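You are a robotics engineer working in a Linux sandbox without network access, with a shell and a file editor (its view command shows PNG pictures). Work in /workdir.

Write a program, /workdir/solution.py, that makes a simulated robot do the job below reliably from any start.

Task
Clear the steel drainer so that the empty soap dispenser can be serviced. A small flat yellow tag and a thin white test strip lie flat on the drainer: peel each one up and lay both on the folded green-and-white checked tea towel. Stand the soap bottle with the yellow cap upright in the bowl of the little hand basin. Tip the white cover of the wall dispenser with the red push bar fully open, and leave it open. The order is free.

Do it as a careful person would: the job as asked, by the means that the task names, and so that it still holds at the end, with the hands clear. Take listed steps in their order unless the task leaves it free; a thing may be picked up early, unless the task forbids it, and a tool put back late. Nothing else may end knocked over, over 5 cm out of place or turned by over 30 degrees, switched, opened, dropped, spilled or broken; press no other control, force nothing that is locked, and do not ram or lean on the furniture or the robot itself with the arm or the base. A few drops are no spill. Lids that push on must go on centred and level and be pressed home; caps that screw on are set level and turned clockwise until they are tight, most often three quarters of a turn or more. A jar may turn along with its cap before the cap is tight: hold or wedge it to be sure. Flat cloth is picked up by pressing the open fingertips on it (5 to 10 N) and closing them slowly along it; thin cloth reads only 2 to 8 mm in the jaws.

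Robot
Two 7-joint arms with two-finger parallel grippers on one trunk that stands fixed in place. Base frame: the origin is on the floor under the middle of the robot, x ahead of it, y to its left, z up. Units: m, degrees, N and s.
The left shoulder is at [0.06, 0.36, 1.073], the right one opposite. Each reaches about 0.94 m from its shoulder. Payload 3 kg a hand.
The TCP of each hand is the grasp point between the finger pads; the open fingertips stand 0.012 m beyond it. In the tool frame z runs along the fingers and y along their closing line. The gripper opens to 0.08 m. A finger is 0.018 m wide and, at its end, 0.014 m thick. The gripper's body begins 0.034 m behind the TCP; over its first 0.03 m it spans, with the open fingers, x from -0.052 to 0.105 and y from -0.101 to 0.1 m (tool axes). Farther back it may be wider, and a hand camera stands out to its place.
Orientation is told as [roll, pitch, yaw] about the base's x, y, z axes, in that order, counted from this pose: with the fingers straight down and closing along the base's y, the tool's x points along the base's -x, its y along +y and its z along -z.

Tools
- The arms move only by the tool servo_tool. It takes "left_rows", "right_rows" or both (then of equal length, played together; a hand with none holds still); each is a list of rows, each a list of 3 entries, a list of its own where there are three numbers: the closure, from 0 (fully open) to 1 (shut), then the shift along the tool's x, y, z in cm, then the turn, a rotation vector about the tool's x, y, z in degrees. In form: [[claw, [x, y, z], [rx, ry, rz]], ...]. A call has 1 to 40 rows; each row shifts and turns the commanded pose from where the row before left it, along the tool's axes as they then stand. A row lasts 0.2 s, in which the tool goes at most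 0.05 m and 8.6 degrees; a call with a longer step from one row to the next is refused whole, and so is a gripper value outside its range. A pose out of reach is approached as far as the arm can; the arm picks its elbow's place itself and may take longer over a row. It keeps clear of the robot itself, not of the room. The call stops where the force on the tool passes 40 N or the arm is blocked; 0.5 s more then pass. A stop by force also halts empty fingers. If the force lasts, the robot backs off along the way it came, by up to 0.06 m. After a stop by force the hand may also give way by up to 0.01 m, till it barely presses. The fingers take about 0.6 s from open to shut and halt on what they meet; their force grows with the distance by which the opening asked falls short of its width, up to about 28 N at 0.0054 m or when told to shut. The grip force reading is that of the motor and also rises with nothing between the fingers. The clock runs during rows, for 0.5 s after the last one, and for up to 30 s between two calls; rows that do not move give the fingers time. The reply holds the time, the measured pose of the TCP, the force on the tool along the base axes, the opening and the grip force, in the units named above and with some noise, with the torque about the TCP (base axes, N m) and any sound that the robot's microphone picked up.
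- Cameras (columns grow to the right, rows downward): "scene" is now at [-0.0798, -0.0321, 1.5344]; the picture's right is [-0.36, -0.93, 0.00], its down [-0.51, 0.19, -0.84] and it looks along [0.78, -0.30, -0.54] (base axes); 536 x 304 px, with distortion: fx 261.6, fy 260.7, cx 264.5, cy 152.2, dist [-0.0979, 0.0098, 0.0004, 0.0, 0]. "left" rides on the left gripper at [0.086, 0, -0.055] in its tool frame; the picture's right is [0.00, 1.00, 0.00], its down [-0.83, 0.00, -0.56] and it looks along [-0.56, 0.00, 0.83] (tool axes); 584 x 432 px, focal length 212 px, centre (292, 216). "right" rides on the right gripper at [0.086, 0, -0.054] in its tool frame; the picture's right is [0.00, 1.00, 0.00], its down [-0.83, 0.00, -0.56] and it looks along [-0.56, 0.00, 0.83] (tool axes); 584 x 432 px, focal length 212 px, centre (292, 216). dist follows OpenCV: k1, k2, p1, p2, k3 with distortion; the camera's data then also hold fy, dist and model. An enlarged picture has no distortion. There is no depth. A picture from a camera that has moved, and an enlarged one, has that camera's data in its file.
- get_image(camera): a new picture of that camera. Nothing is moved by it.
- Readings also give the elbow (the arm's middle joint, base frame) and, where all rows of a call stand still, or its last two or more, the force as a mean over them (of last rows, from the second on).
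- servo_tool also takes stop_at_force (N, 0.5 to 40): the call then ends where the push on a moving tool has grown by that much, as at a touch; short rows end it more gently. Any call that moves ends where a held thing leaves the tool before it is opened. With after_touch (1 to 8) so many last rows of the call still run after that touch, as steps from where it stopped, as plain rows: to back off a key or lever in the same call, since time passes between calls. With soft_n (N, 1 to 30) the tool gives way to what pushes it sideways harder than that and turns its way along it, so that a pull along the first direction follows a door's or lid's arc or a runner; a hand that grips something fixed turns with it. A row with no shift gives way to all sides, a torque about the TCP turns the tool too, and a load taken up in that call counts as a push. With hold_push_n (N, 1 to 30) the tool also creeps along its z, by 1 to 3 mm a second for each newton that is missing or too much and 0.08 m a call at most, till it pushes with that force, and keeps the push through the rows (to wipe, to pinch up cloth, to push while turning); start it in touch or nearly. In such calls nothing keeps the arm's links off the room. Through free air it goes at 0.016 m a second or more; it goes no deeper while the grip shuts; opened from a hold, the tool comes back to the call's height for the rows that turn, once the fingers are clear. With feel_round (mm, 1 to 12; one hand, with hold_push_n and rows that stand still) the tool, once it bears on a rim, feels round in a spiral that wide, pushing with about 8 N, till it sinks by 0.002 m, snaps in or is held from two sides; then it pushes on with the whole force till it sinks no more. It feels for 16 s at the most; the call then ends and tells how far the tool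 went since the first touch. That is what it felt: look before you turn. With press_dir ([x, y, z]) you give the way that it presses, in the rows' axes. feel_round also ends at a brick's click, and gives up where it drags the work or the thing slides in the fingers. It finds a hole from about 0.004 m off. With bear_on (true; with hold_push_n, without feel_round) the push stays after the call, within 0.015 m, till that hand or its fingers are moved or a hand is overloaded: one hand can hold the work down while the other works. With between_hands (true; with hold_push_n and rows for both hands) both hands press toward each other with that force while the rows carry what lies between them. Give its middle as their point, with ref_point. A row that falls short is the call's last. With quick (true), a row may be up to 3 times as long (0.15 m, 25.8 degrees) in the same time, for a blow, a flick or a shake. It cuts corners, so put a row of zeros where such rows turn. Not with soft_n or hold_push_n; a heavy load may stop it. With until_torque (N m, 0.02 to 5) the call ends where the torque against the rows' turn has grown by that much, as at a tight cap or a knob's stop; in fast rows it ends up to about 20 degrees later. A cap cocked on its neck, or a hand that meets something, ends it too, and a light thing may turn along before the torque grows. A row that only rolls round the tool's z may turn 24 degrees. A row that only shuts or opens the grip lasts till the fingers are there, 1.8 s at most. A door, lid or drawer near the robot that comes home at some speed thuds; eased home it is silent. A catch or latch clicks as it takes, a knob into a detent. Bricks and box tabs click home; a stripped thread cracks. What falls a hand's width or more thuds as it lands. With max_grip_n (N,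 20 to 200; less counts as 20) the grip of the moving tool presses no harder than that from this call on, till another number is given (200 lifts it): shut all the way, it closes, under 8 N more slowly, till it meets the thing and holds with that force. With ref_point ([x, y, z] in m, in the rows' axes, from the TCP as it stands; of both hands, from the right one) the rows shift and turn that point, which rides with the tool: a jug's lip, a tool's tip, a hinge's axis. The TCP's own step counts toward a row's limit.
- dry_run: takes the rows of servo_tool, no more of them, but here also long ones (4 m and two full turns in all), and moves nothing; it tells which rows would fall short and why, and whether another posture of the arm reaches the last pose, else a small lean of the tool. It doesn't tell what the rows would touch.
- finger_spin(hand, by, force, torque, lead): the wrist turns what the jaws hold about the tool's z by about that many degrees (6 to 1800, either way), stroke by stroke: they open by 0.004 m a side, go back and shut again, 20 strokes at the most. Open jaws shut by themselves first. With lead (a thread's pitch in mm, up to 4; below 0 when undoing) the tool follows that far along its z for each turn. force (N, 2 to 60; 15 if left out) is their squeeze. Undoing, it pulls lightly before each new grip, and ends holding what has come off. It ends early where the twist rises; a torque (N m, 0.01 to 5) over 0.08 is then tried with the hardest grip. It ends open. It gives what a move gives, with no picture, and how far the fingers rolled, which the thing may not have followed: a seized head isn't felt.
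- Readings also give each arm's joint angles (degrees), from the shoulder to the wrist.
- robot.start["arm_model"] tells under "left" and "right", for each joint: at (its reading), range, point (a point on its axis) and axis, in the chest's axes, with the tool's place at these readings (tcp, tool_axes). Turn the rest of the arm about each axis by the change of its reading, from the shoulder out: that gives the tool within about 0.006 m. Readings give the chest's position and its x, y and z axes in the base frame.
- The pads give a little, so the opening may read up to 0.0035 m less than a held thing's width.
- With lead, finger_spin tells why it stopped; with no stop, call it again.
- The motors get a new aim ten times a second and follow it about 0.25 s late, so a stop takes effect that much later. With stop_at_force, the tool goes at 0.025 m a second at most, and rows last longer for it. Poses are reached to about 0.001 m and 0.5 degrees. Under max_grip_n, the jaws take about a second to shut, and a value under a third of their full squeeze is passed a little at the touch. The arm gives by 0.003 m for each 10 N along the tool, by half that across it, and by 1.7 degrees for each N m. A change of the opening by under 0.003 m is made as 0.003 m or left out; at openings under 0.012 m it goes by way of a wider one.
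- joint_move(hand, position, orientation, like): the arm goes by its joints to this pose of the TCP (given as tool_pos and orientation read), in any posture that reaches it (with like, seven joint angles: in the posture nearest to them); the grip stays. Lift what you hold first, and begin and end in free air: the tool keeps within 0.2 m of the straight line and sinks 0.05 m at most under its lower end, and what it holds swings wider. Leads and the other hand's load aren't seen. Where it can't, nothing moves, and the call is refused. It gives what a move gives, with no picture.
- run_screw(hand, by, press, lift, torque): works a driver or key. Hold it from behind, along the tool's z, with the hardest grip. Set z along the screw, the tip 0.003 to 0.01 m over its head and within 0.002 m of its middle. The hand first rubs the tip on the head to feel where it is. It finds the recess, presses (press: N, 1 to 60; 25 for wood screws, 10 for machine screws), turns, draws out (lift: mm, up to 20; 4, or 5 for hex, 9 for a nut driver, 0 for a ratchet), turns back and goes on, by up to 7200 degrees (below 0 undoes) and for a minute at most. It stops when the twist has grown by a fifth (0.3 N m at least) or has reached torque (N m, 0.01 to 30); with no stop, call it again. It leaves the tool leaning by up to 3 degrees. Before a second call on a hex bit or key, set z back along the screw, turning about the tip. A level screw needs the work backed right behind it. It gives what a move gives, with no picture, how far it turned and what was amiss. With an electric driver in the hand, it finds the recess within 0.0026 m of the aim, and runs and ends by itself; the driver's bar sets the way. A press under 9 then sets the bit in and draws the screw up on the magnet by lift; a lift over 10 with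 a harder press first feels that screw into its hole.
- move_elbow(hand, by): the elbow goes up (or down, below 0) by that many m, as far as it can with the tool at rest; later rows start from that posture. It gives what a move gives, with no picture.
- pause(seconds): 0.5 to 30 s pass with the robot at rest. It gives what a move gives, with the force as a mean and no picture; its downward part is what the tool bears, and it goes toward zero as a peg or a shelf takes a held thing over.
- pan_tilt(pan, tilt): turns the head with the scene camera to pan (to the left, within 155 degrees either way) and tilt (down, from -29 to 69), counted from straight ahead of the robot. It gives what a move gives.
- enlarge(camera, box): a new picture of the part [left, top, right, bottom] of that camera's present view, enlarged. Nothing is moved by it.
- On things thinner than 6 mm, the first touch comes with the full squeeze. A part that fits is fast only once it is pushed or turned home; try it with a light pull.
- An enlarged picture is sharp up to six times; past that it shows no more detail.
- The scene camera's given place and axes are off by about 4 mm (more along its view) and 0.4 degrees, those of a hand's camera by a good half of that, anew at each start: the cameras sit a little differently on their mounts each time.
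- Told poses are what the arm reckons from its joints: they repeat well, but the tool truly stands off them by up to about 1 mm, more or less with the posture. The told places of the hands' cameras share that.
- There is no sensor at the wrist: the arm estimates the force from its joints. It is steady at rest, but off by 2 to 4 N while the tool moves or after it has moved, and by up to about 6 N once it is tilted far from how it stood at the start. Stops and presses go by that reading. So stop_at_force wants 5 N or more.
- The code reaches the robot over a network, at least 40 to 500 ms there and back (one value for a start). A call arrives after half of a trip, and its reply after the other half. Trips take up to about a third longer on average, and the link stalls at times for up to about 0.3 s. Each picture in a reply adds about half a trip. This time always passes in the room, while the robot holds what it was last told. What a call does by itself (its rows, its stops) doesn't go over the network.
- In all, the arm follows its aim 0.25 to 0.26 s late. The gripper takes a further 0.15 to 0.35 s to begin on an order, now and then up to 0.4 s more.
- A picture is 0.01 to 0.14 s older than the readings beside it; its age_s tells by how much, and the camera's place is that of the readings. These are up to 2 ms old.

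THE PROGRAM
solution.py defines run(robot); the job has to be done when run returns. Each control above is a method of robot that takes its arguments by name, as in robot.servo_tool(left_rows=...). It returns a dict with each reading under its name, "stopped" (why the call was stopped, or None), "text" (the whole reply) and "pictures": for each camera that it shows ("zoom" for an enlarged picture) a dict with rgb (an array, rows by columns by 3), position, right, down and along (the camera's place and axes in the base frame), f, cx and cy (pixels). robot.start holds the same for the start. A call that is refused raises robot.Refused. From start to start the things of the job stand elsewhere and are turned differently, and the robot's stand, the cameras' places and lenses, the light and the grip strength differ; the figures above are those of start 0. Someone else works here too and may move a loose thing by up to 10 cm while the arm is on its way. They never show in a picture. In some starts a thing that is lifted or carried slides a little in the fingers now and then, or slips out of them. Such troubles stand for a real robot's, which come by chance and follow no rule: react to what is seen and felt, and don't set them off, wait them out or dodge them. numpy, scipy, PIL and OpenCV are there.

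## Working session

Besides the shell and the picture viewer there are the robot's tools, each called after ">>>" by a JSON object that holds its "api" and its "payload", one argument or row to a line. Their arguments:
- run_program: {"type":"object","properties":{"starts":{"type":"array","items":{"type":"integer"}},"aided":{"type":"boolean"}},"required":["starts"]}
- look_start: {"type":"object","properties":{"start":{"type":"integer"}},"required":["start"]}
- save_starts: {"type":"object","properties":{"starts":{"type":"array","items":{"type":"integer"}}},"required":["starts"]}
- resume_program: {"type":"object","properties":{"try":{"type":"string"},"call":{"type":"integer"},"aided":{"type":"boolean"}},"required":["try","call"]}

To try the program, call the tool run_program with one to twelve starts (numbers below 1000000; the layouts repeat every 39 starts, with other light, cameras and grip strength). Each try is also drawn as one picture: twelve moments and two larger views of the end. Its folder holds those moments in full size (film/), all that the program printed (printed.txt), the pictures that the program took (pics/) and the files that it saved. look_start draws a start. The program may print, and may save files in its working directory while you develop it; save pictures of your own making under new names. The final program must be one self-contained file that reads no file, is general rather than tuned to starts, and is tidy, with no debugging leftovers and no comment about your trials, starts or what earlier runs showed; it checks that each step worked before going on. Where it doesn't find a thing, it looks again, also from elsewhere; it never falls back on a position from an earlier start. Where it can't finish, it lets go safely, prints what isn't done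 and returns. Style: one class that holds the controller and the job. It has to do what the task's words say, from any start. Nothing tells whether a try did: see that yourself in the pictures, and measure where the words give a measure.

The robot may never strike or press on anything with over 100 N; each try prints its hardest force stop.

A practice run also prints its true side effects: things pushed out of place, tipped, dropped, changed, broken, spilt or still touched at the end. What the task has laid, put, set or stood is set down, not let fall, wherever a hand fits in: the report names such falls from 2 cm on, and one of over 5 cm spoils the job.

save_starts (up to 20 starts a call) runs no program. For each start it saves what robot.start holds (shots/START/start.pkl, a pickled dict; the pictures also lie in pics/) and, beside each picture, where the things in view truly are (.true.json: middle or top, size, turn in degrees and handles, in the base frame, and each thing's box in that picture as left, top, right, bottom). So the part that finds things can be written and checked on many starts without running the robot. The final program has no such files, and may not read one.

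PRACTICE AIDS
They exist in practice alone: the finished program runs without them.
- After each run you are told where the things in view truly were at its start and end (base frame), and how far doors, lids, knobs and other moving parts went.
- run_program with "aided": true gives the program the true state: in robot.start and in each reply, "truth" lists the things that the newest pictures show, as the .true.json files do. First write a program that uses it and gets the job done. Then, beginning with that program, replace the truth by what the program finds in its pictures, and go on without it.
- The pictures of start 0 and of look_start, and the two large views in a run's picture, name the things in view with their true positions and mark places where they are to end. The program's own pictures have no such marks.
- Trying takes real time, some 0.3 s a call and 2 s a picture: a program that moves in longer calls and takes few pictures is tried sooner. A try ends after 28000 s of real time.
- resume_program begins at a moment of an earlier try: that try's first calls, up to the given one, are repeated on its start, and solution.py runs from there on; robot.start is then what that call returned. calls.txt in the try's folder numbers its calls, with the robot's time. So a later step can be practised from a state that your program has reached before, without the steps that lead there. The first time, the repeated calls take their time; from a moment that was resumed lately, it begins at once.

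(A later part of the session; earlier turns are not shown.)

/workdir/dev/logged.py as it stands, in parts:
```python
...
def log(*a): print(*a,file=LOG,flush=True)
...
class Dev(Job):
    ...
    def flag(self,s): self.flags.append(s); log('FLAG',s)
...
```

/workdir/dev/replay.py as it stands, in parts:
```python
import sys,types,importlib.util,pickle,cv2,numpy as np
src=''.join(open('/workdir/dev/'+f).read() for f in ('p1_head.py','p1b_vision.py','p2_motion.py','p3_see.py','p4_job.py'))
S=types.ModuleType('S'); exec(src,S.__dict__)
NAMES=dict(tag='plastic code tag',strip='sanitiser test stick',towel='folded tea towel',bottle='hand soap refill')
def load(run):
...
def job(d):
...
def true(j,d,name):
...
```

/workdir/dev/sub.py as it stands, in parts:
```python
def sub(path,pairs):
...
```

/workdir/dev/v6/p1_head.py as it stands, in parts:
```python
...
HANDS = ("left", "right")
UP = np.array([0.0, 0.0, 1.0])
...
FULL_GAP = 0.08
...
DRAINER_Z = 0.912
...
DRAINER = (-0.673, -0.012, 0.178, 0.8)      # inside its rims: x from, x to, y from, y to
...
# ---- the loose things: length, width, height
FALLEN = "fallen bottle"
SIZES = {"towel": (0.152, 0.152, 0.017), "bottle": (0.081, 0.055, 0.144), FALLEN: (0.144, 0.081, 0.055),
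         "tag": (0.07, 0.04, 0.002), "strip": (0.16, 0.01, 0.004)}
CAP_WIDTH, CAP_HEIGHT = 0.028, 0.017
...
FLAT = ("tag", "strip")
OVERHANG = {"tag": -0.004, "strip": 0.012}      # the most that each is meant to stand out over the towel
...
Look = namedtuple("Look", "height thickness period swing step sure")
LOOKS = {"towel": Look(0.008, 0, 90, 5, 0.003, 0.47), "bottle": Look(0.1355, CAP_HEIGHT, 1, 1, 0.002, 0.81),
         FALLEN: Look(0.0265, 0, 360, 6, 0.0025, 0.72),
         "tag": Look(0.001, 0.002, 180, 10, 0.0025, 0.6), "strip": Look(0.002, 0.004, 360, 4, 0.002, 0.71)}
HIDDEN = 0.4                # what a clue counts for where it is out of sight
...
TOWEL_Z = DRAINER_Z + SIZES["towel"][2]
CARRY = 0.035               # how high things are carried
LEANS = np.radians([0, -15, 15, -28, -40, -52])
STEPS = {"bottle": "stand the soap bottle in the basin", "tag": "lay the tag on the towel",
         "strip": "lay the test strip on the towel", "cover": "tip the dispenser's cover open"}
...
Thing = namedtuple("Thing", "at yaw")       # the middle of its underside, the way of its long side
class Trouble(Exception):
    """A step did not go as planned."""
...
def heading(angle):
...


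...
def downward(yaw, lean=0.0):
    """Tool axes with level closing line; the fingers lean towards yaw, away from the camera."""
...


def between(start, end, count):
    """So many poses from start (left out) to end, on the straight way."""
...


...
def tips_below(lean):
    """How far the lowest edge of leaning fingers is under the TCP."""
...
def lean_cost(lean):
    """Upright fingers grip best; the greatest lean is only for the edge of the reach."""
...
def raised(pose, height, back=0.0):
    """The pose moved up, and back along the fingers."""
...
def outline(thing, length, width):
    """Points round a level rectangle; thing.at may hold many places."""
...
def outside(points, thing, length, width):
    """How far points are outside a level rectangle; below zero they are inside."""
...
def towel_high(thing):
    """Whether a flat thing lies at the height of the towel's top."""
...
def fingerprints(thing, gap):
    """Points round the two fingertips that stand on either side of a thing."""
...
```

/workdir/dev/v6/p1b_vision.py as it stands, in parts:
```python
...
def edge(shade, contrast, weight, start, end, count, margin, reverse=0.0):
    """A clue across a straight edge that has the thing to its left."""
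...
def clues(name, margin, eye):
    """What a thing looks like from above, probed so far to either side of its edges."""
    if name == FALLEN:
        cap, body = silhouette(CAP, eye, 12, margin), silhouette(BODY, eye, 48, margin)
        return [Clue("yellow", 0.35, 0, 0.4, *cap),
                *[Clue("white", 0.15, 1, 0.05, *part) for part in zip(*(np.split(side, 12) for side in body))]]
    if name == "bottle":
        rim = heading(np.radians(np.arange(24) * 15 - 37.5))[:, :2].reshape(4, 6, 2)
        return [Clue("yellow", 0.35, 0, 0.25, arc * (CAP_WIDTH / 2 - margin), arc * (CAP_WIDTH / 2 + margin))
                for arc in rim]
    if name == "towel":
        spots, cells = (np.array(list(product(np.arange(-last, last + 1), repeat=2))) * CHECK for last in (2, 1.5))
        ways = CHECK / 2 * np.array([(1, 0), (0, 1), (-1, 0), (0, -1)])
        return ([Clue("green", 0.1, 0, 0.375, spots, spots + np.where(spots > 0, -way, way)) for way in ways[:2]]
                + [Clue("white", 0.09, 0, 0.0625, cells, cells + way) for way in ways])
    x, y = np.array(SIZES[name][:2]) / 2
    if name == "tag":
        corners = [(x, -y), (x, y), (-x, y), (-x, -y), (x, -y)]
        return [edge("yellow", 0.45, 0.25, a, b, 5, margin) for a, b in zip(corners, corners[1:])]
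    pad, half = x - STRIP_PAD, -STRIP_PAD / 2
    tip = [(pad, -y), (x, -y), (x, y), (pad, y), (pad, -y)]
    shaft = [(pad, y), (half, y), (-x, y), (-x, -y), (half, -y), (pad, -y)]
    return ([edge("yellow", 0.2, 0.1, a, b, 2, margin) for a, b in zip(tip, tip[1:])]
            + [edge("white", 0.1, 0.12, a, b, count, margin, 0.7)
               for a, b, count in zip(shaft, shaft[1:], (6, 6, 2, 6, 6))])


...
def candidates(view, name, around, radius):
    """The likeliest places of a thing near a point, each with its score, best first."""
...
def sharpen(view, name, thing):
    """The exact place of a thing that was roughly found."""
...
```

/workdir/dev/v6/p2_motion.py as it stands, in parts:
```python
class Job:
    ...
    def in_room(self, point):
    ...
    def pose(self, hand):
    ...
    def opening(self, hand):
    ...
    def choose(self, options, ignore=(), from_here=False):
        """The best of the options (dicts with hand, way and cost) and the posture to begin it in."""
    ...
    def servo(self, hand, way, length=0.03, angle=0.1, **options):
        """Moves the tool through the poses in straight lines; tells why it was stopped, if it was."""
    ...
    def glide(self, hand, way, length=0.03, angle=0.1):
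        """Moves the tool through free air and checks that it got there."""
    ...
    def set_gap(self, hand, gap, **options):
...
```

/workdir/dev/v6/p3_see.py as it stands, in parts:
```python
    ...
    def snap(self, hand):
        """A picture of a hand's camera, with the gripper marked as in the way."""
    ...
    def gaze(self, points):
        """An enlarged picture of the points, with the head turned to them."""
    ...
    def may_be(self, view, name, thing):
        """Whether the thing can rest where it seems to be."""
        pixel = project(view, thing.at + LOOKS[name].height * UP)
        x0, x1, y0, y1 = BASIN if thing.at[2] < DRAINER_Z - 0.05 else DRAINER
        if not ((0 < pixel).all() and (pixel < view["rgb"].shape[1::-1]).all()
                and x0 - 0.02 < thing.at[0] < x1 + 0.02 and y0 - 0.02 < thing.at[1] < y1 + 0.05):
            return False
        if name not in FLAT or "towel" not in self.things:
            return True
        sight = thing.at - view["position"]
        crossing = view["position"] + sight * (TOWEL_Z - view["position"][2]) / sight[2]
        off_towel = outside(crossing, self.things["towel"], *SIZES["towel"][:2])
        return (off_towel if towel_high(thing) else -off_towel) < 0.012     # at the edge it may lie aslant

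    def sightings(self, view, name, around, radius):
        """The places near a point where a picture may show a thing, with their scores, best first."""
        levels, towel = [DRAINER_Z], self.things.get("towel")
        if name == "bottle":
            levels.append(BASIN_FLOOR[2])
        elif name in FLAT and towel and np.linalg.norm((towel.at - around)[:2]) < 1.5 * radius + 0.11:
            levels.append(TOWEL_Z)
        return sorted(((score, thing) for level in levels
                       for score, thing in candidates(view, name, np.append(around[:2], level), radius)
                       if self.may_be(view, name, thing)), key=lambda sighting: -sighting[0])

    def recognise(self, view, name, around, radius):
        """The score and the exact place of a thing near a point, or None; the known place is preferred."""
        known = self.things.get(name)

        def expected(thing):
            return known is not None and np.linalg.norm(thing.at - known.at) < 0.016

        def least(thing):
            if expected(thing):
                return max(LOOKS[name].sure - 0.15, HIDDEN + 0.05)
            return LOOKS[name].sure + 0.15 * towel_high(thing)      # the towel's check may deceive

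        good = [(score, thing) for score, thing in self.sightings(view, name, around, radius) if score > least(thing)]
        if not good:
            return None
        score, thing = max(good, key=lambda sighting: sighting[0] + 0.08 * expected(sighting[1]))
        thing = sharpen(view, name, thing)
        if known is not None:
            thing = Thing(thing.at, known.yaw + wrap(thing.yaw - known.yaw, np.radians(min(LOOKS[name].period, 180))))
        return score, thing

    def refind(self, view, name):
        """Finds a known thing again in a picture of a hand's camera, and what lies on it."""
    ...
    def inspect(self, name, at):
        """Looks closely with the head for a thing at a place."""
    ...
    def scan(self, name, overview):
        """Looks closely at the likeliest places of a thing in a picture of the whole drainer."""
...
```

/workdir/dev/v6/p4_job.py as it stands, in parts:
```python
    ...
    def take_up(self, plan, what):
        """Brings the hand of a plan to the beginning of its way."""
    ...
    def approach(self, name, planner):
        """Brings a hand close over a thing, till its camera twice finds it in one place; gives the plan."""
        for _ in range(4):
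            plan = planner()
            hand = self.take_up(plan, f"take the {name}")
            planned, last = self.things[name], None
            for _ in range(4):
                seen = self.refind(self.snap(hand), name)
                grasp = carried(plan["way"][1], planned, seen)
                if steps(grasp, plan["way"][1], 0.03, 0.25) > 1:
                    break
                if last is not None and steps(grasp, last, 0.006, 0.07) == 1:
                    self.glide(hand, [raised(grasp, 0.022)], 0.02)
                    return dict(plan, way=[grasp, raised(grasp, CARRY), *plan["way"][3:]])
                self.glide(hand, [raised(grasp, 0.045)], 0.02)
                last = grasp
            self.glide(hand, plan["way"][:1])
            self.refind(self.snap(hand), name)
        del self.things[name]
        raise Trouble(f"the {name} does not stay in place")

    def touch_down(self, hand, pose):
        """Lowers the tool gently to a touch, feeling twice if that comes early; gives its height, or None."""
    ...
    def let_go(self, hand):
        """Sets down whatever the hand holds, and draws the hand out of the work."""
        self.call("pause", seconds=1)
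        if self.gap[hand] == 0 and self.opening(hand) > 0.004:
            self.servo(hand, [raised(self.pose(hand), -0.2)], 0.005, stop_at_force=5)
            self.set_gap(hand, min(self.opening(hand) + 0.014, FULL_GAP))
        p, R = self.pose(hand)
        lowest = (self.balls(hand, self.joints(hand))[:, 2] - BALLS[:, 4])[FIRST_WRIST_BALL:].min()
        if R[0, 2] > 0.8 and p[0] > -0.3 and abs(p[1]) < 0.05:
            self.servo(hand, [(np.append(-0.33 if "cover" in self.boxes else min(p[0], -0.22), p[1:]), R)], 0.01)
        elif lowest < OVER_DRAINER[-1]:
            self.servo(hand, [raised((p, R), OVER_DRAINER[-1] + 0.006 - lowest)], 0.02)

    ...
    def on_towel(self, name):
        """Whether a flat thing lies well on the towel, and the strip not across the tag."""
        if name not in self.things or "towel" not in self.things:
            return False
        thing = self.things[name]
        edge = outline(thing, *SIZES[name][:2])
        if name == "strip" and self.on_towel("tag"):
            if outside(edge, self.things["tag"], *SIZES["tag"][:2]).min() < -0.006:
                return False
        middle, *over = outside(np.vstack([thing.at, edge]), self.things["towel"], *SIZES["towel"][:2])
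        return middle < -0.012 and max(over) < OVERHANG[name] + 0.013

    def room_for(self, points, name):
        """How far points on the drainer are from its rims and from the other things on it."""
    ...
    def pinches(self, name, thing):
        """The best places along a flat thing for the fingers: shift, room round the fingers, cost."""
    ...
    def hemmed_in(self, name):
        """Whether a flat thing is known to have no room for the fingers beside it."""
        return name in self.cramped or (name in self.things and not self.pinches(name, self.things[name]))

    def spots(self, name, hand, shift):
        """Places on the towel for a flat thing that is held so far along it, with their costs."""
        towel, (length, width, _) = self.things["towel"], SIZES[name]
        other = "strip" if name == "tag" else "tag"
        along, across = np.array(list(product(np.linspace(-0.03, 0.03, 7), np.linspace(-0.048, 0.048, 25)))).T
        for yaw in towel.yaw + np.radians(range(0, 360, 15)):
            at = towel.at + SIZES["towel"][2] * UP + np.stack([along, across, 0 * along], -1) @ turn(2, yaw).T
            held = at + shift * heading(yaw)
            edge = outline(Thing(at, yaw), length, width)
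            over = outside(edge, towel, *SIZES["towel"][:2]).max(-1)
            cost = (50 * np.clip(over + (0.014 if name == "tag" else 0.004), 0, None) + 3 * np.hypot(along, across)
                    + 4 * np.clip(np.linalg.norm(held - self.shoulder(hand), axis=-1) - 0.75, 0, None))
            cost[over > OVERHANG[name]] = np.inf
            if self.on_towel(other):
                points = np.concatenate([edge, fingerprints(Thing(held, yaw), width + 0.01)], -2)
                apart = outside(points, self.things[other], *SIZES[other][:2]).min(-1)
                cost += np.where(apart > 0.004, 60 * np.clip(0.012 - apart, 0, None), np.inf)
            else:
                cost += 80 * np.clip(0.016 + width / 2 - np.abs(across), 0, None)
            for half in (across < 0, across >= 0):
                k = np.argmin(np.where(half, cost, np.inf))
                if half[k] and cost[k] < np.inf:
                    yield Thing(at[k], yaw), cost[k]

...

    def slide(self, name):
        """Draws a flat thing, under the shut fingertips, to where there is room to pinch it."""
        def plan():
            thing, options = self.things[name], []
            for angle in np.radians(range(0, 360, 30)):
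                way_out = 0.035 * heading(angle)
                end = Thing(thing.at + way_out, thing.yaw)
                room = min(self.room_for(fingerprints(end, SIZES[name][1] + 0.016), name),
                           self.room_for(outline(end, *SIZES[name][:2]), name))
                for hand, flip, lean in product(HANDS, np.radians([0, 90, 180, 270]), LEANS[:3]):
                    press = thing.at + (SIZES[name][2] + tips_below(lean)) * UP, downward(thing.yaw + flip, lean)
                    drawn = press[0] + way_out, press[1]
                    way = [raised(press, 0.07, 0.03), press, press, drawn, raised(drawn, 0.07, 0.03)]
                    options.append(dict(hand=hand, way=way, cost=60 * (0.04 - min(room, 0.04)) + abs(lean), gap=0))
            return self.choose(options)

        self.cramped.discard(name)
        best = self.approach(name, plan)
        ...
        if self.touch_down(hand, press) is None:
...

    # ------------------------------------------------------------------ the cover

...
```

```bash
cd /workdir/dev; PYTHONPATH=. python - <<'E'
from sub import sub
sub('p1_head.py',[
('''FALLEN = "fallen bottle"
''','''FALLEN, LEANING = "fallen bottle", "tag that leans on the towel"
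'''),
('''         "tag": (0.07, 0.04, 0.002), "strip": (0.16, 0.01, 0.004)}''','''         "tag": (0.07, 0.04, 0.002), LEANING: (0.07, 0.04, 0.002), "strip": (0.16, 0.01, 0.004)}'''),
('''         FALLEN: Look(0.0265, 0, 360, 6, 0.0025, 0.72),
''','''         FALLEN: Look(0.0265, 0, 360, 6, 0.0025, 0.72), LEANING: Look(0.012, 0, 180, 10, 0.005, 0.75),
'''),
])
sub('p1b_vision.py',[('''    if name == "tag":
        corners''','''    if name in ("tag", LEANING):
        corners''')])
sub('p3_see.py',[
('''    def sightings(self, view, name, around, radius):''','''    def off_towel(self, points):
        """How far points are outside the towel's edge."""
        return outside(points, self.things["towel"], *SIZES["towel"][:2])

    def leans(self, name, thing):
        """Whether it is the tag, over the towel's edge and too far out to lie level."""
        return (name == "tag" and "towel" in self.things and self.off_towel(thing.at) > -0.005
                and self.off_towel(outline(thing, *SIZES[name][:2])).min() < 0.002)

    def sightings(self, view, name, around, radius):'''),
('''        off_towel = outside(crossing, self.things["towel"], *SIZES["towel"][:2])
        return (off_towel if towel_high(thing) else -off_towel) < 0.012     # at the edge it may lie aslant
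''','''        return self.off_towel(crossing) * (1 if towel_high(thing) else -1) < 0.012      # at the edge it may lie aslant
'''),
('''        return sorted(((score, thing) for level in levels
                       for score, thing in candidates(view, name, np.append(around[:2], level), radius)
                       if self.may_be(view, name, thing)), key=lambda sighting: -sighting[0])
''','''        found = [(score, thing) for level in levels
                 for score, thing in candidates(view, name, np.append(around[:2], level), radius)
                 if self.may_be(view, name, thing)]
        if name == "tag" and TOWEL_Z in levels:
            rough = candidates(view, LEANING, np.append(around[:2], DRAINER_Z), radius)
            found += [(score, thing) for score, thing in rough
                      if score > LOOKS[LEANING].sure and self.leans(name, thing)]
        return sorted(found, key=lambda sighting: -sighting[0])
'''),
('''        thing = sharpen(view, name, thing)
''','''        if self.leans(name, thing):
            thing = Thing(np.append(thing.at[:2], DRAINER_Z), thing.yaw)
        else:
            thing = sharpen(view, name, thing)
'''),
])
s=open('p4_job.py').read()
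a=s.index('    def slide(self, name):'); b=s.index('    # ------------------------------------------------------------------ the cover')
s=s[:a]+'''    def slide_way(self, name, angle, yaw, lean):
        """Down on a flat thing, clear of the towel if it leans there, then along and up again."""
        thing = self.things[name]
        aside = max(0.02 - self.off_towel(thing.at), 0) if self.leans(name, thing) else 0
        press = thing.at + aside * heading(angle) + (SIZES[name][2] + tips_below(lean)) * UP, downward(yaw, lean)
        drawn = press[0] + SLIDE * heading(angle), press[1]
        return [raised(press, 0.07, 0.03), press, drawn, raised(drawn, 0.07, 0.03)]

    def plan_slide(self, name):
        thing, options = self.things[name], []
        for angle in np.radians(range(0, 360, 30)):
            end = Thing(thing.at + SLIDE * heading(angle), thing.yaw)
            room = min(self.room_for(fingerprints(end, SIZES[name][1] + 0.016), name),
                       self.room_for(outline(end, *SIZES[name][:2]), name))
            for hand, yaw, lean in product(HANDS, thing.yaw + np.radians(range(0, 360, 90)), LEANS):
                options.append(dict(hand=hand, way=self.slide_way(name, angle, yaw, lean), gap=0,
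                                    cost=60 * (0.05 - min(room, 0.05)) + lean_cost(lean), angles=(angle, yaw, lean)))
        return self.choose(options)

    def slide(self, name):
        """Draws a flat thing, under the shut fingertips, to where it lies level and has room for a pinch."""
        self.cramped.discard(name)
        plan, planned = self.plan_slide(name), self.things[name]
        hand = self.take_up(plan, f"slide the {name}")
        if np.linalg.norm((self.refind(self.snap(hand), name).at - planned.at)[:2]) > 0.025:
            raise Trouble(f"the {name} does not stay in place")
        _, press, drawn, clear = self.slide_way(name, *plan["angles"])
        self.glide(hand, [raised(press, 0.05), raised(press, 0.03)], 0.02)
        if self.touch_down(hand, press) is None:
            raise Trouble(f"the fingers did not meet the {name}")
        p, R = self.pose(hand)
        self.servo(hand, [(np.append(drawn[0][:2], p[2]), R)], 0.004,
                   hold_push_n=6, press_dir=(-R[2]).tolist(), stop_at_force=15)
        self.glide(hand, [raised(self.pose(hand), 0.02), clear])
        self.refind(self.snap(hand), name)

'''+s[b:]
open('p4_job.py','w').write(s)
sub('p4_job.py',[
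('''        """Whether a flat thing is known to have no room for the fingers beside it."""
        return name in self.cramped or (name in self.things and not self.pinches(name, self.things[name]))
''','''        """Whether a flat thing is known to lie where it cannot be pinched."""
        thing = self.things.get(name)
        return name in self.cramped or (thing is not None and (self.leans(name, thing) or not self.pinches(name, thing)))
'''),
('''                seen = self.refind(self.snap(hand), name)
                grasp =''','''                seen = self.refind(self.snap(hand), name)
                if name in FLAT and self.hemmed_in(name):
                    self.cramped.add(name)
                    raise Trouble(f"the {name} cannot be pinched where it lies")
                grasp ='''),
('''        if self.gap[hand] == 0 and self.opening(hand) > 0.004:
            self.servo(hand, [raised(self.pose(hand), -0.2)], 0.005, stop_at_force=5)
            self.set_gap(hand, min(self.opening(hand) + 0.014, FULL_GAP))
''','''        held = self.opening(hand)
        if self.gap[hand] == 0 and held > 0.0005:
            self.servo(hand, [raised(self.pose(hand), -0.2)], 0.005, stop_at_force=5)
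            self.set_gap(hand, min(held + 0.014, FULL_GAP))
            if held < 0.006:        # a thing held by its faces stands on edge now, and is tipped flat
                p, R = self.pose(hand)
                self.servo(hand, [(p + 0.03 * R[:, 1] + 0.01 * UP, R)], 0.005, stop_at_force=8)
'''),
('''        middle, *over = outside(np.vstack([thing.at, edge]), self.things["towel"], *SIZES["towel"][:2])
        return middle < -0.012 and max(over) < OVERHANG[name] + 0.013
''','''        return self.off_towel(thing.at) < -0.012 and self.off_towel(edge).max() < OVERHANG[name] + 0.013
'''),
('''            over = outside(edge, towel, *SIZES["towel"][:2]).max(-1)''','''            over = self.off_towel(edge).max(-1)'''),
])
sub('p1_head.py',[('''CARRY = 0.035               # how high things are carried
''','''CARRY = 0.035               # how high things are carried
SLIDE = 0.05                # how far a flat thing is drawn from where it cannot be pinched
''')])
E
cp exp.py exp_topple.py
cat > exp.py <<'E'

for k in ("strip", "cover"): del STEPS[k]
TRIES = 16
_carry = Dev.carry
def carry(self, hand, name, width, way):
    todo = self.__dict__.setdefault("todo", 3)
    rng = self.__dict__.setdefault("rng", np.random.default_rng(int(1e4 * abs(self.origin[0] + self.origin[1] * 3 + self.mounts["left"][0]))))
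    p, R = self.pose(hand)
    if name == "tag" and todo and np.linalg.norm((way[-1][0] - p)[:2]) > 0.03 and self.off_towel(p) > 0.03:
        self.todo -= 1
        want = rng.uniform(-0.006, 0.022)
        P, Rs = between((p, R), way[-1], 200)
        k = np.argmin(np.abs(self.off_towel(np.array(P)) - want))
        _carry(self, hand, name, width, [(P[k], Rs[k])])
        self.set_gap(hand, 0.05); self.servo(hand, [raised(self.pose(hand), 0.03)]); self.snap(hand)
        t = self.th[NAMES["tag"]]; self.flag("drop: tilt %.0f off %.0f" % (t["tilt"], 1000 * self.off_towel(self.in_room(t["centre"]))))
        self.things.pop("tag", None)
        raise Trouble("forced")
    _carry(self, hand, name, width, way)
Dev.carry = carry
_slide = Dev.slide
def slide(self, name):
    w = self.true("towel").at
    try: _slide(self, name)
    finally:
        t = self.th[NAMES["tag"]]; self.flag("-> tilt %.0f off %.0f towel %.0f" % (t["tilt"], 1000 * self.off_towel(self.in_room(t["centre"])), 1000 * np.linalg.norm(self.true("towel").at - w)))
Dev.slide = slide
def survey(self):
    if self.tries["tag"] == 0: return _survey(self)
    self.kind = "survey"
    found = self.inspect("towel", self.things["towel"].at)
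    if found: self.things["towel"] = found[1]
    known = self.things.get("tag"); found = known and self.inspect("tag", known.at)
    if not found and not (known and "tag" in self.vouched):
        self.things.pop("tag", None); found = self.scan("tag", self.gaze(list(product(DRAINER[:2], DRAINER[2:], (DRAINER_Z, 1.06)))))
    if found: self.things["tag"] = found[1]
    log("SURVEY", self.things.get("tag"), "tag" in self.things and self.leans("tag", self.things["tag"]))
_survey = Dev.survey
Dev.survey = survey
E
./build.sh exp.py; grep -n "def between" -A8 p*.py | head -12; awk 'length>120' p*.py
cat > leantest.py <<'E'
import sys,glob,numpy as np,time
from multiprocessing import Pool
from replay import *
def one(run):
    out=[]
    try: D=load(run)
    except Exception: return out
    for i,d in enumerate(D):
        asked=[a for a in d.get('asked',[]) if a[0]=='tag']
        if not asked or 'towel' not in d['things'] or 'carrier' not in d and d['cam'] not in S.HANDS: continue
        j,v=job(d); t=true(j,d,'tag')
        if t is None: continue
        for name,around,radius in asked:
            if np.linalg.norm((j.things['towel'].at-around)[:2])>1.5*radius+0.11: continue
            r=j.recognise(v,name,around,radius)
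            out.append((run,i,d['cam'],None if r is None else round(float(r[0]),2),r is not None and bool(j.leans(name,r[1])),d['truth'][NAMES['tag']]['tilt'],round(1000*float(j.off_towel(t.at)))))
    return out
if __name__=='__main__':
    runs=[r.split('/')[-2] for r in sorted(glob.glob('/workdir/runs/0[2-6]*/data.pkl'))]
    with Pool(2) as p: R=sum(p.map(one,runs,1),[])
    print(len(R)); [print(r) for r in R if r[4] or r[5]>5]
E
time python leantest.py | tail -30
```

```text
1584 ../solution.py
p1_head.py:162:def between(start, end, count):
p1_head.py-163-    """So many poses from start (left out) to end, on the straight way."""
p1_head.py-164-    (p0, R0), (p1, R1) = start, end
p1_head.py-165-    share = np.arange(1, count + 1)[:, None] / count
p1_head.py-166-    swing = Rotation.from_matrix(R0.T @ R1).as_rotvec()
p1_head.py-167-    return p0 + share * (p1 - p0), R0 @ Rotation.from_rotvec(share * swing).as_matrix()
p1_head.py-168-
p1_head.py-169-
p1_head.py-170-def steps(start, end, length, angle):
        return name in self.cramped or (thing is not None and (self.leans(name, thing) or not self.pinches(name, thing)))
    for k,n in dict(tag='plastic code tag',strip='sanitiser test stick',towel='folded tea towel',bottle='hand soap refill').items():
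    j.choose_rests(); out=f"{s:2d} rest {np.degrees(j.rest['left'][:2]).round()} {np.degrees(j.rest['right'][:2]).round()}"
            out+=f" | {name} {h[0]} c{p['cost']:.1f} l{np.degrees(np.arcsin(Rr[2,0])):.0f} r{1000*p['room']:.0f} p{np.degrees(p['play']):.0f} {time.time()-t0:.0f}s"
            out+=' o%.0f'%(1000*outside(outline(j.things[name],*SIZES[name][:2]),j.things['towel'],0.153,0.153).max())+('' if j.on_towel(name) else ' OFF')
623
('028_start32', 25, 'right', 0.96, True, 0, 34)
('029_start0', 21, 'zoom', 0.92, True, 24, 0)
('029_start0', 22, 'zoom', 0.92, True, 24, 0)
('029_start0', 24, 'left', None, False, 24, 0)
('029_start0', 24, 'left', None, False, 24, 0)
('029_start0', 24, 'left', 0.94, True, 24, 0)
('029_start0', 25, 'left', 0.93, True, 24, 0)
('029_start0', 26, 'left', 0.99, True, 3, 45)
('029_start15', 21, 'zoom', 0.86, True, 24, 8)
('029_start15', 23, 'right', 0.94, True, 24, 8)
('029_start15', 27, 'zoom', 0.83, True, 24, 7)
('029_start15', 29, 'right', 0.49, True, 24, 7)
('029_start15', 33, 'zoom', 0.83, True, 24, 7)
('029_start15', 35, 'right', 0.9, True, 24, 7)
('029_start15', 36, 'right', 0.8, True, 24, 7)
('029_start15', 40, 'zoom', 0.82, True, 24, 7)
('029_start15', 42, 'right', 0.88, True, 24, 7)
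('029_start15', 43, 'right', 0.95, True, 24, 7)
('029_start15', 47, 'zoom', 0.86, True, 24, 8)
('029_start15', 49, 'right', 0.65, False, 24, 8)
('029_start15', 50, 'right', 0.81, True, 24, 8)
('029_start4', 21, 'zoom', 0.79, False, 33, 2)
('029_start4', 23, 'right', 0.91, True, 33, 2)
('029_start4', 24, 'right', 0.89, True, 33, 2)
('029_start4', 28, 'zoom', 0.95, True, 0, 20)
('029_start4', 30, 'right', 0.99, True, 0, 20)
('029_start4', 31, 'right', 0.98, True, 0, 20)
('038_start25', 28, 'zoom', 0.95, True, 28, 12)
('038_start25', 30, 'right', 0.97, True, 28, 12)
real	0m31.192s
user	0m56.839s
sys	0m1.181s
```

```bash
cd /workdir/dev; ls; cat build.sh; cat exp.py; wc -l p*.py; ls -t ../runs | head -5
```

```text
aided.py
barshape.py
botstat.py
build.sh
cache.py
calib.py
carry_test.tpl
data.py
devtools.py
draw.py
ends.py
evalhand.py
evalroom.py
evalroom2.py
evalscene.py
exp.py
exp_topple.py
far.py
final_v1.txt
final_v2.txt
final_v3.txt
final_v4.txt
final_v5.txt
final_v6.txt
geo.py
kin.py
leantest.py
legs.py
lib0.py
logged.py
m.py
mkexp.py
mont.py
movecheck.py
old_aided_solution.py
ov.py
p1_head.py
p1b_vision.py
p2_motion.py
p3_see.py
p3a_cam.py
p4_job.py
p5_run.py
plancheck.py
rect.py
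replay.py
restcheck.py
routecheck.py
seq.py
shape.py
show.py
sing.py
slips.py
sub.py
t1.py
t2.py
t3.py
t_fall.py
t_fall0.py
t_fall2.py
taggrip.py
truth.py
v2
v3
v3a
v4
v5
v6
vis.py
#!/bin/bash
cd /workdir/dev
if [ "$1" = final ]; then cat p1_head.py p1b_vision.py p2_motion.py p3_see.py p4_job.py p5_run.py > ../solution.py
else cat p1_head.py p1b_vision.py p2_motion.py p3_see.py p4_job.py logged.py $1 > ../solution.py; fi
python -m py_compile ../solution.py && wc -l ../solution.py

for k in ("strip", "cover"): del STEPS[k]
TRIES = 16
_carry = Dev.carry
def carry(self, hand, name, width, way):
    todo = self.__dict__.setdefault("todo", 3)
    rng = self.__dict__.setdefault("rng", np.random.default_rng(int(1e4 * abs(self.origin[0] + self.origin[1] * 3 + self.mounts["left"][0]))))
    p, R = self.pose(hand)
    if name == "tag" and todo and np.linalg.norm((way[-1][0] - p)[:2]) > 0.03 and self.off_towel(p) > 0.03:
        self.todo -= 1
        want = rng.uniform(-0.006, 0.022)
        P, Rs = between((p, R), way[-1], 200)
        k = np.argmin(np.abs(self.off_towel(np.array(P)) - want))
        _carry(self, hand, name, width, [(P[k], Rs[k])])
        self.set_gap(hand, 0.05); self.servo(hand, [raised(self.pose(hand), 0.03)]); self.snap(hand)
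        t = self.th[NAMES["tag"]]; self.flag("drop: tilt %.0f off %.0f" % (t["tilt"], 1000 * self.off_towel(self.in_room(t["centre"]))))
        self.things.pop("tag", None)
        raise Trouble("forced")
    _carry(self, hand, name, width, way)
Dev.carry = carry
_slide = Dev.slide
def slide(self, name):
    w = self.true("towel").at
    try: _slide(self, name)
    finally:
        t = self.th[NAMES["tag"]]; self.flag("-> tilt %.0f off %.0f towel %.0f" % (t["tilt"], 1000 * self.off_towel(self.in_room(t["centre"])), 1000 * np.linalg.norm(self.true("towel").at - w)))
Dev.slide = slide
def survey(self):
    if self.tries["tag"] == 0: return _survey(self)
    self.kind = "survey"
    found = self.inspect("towel", self.things["towel"].at)
    if found: self.things["towel"] = found[1]
    known = self.things.get("tag"); found = known and self.inspect("tag", known.at)
    if not found and not (known and "tag" in self.vouched):
        self.things.pop("tag", None); found = self.scan("tag", self.gaze(list(product(DRAINER[:2], DRAINER[2:], (DRAINER_Z, 1.06)))))
    if found: self.things["tag"] = found[1]
    log("SURVEY", self.things.get("tag"), "tag" in self.things and self.leans("tag", self.things["tag"]))
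_survey = Dev.survey
Dev.survey = survey
  224 p1_head.py
  219 p1b_vision.py
  316 p2_motion.py
  265 p3_see.py
   25 p3a_cam.py
  428 p4_job.py
    4 p5_run.py
   47 plancheck.py
 1528 total
070_start3948
069_start3955
068_start3945
067_start3949
066_start3949
```

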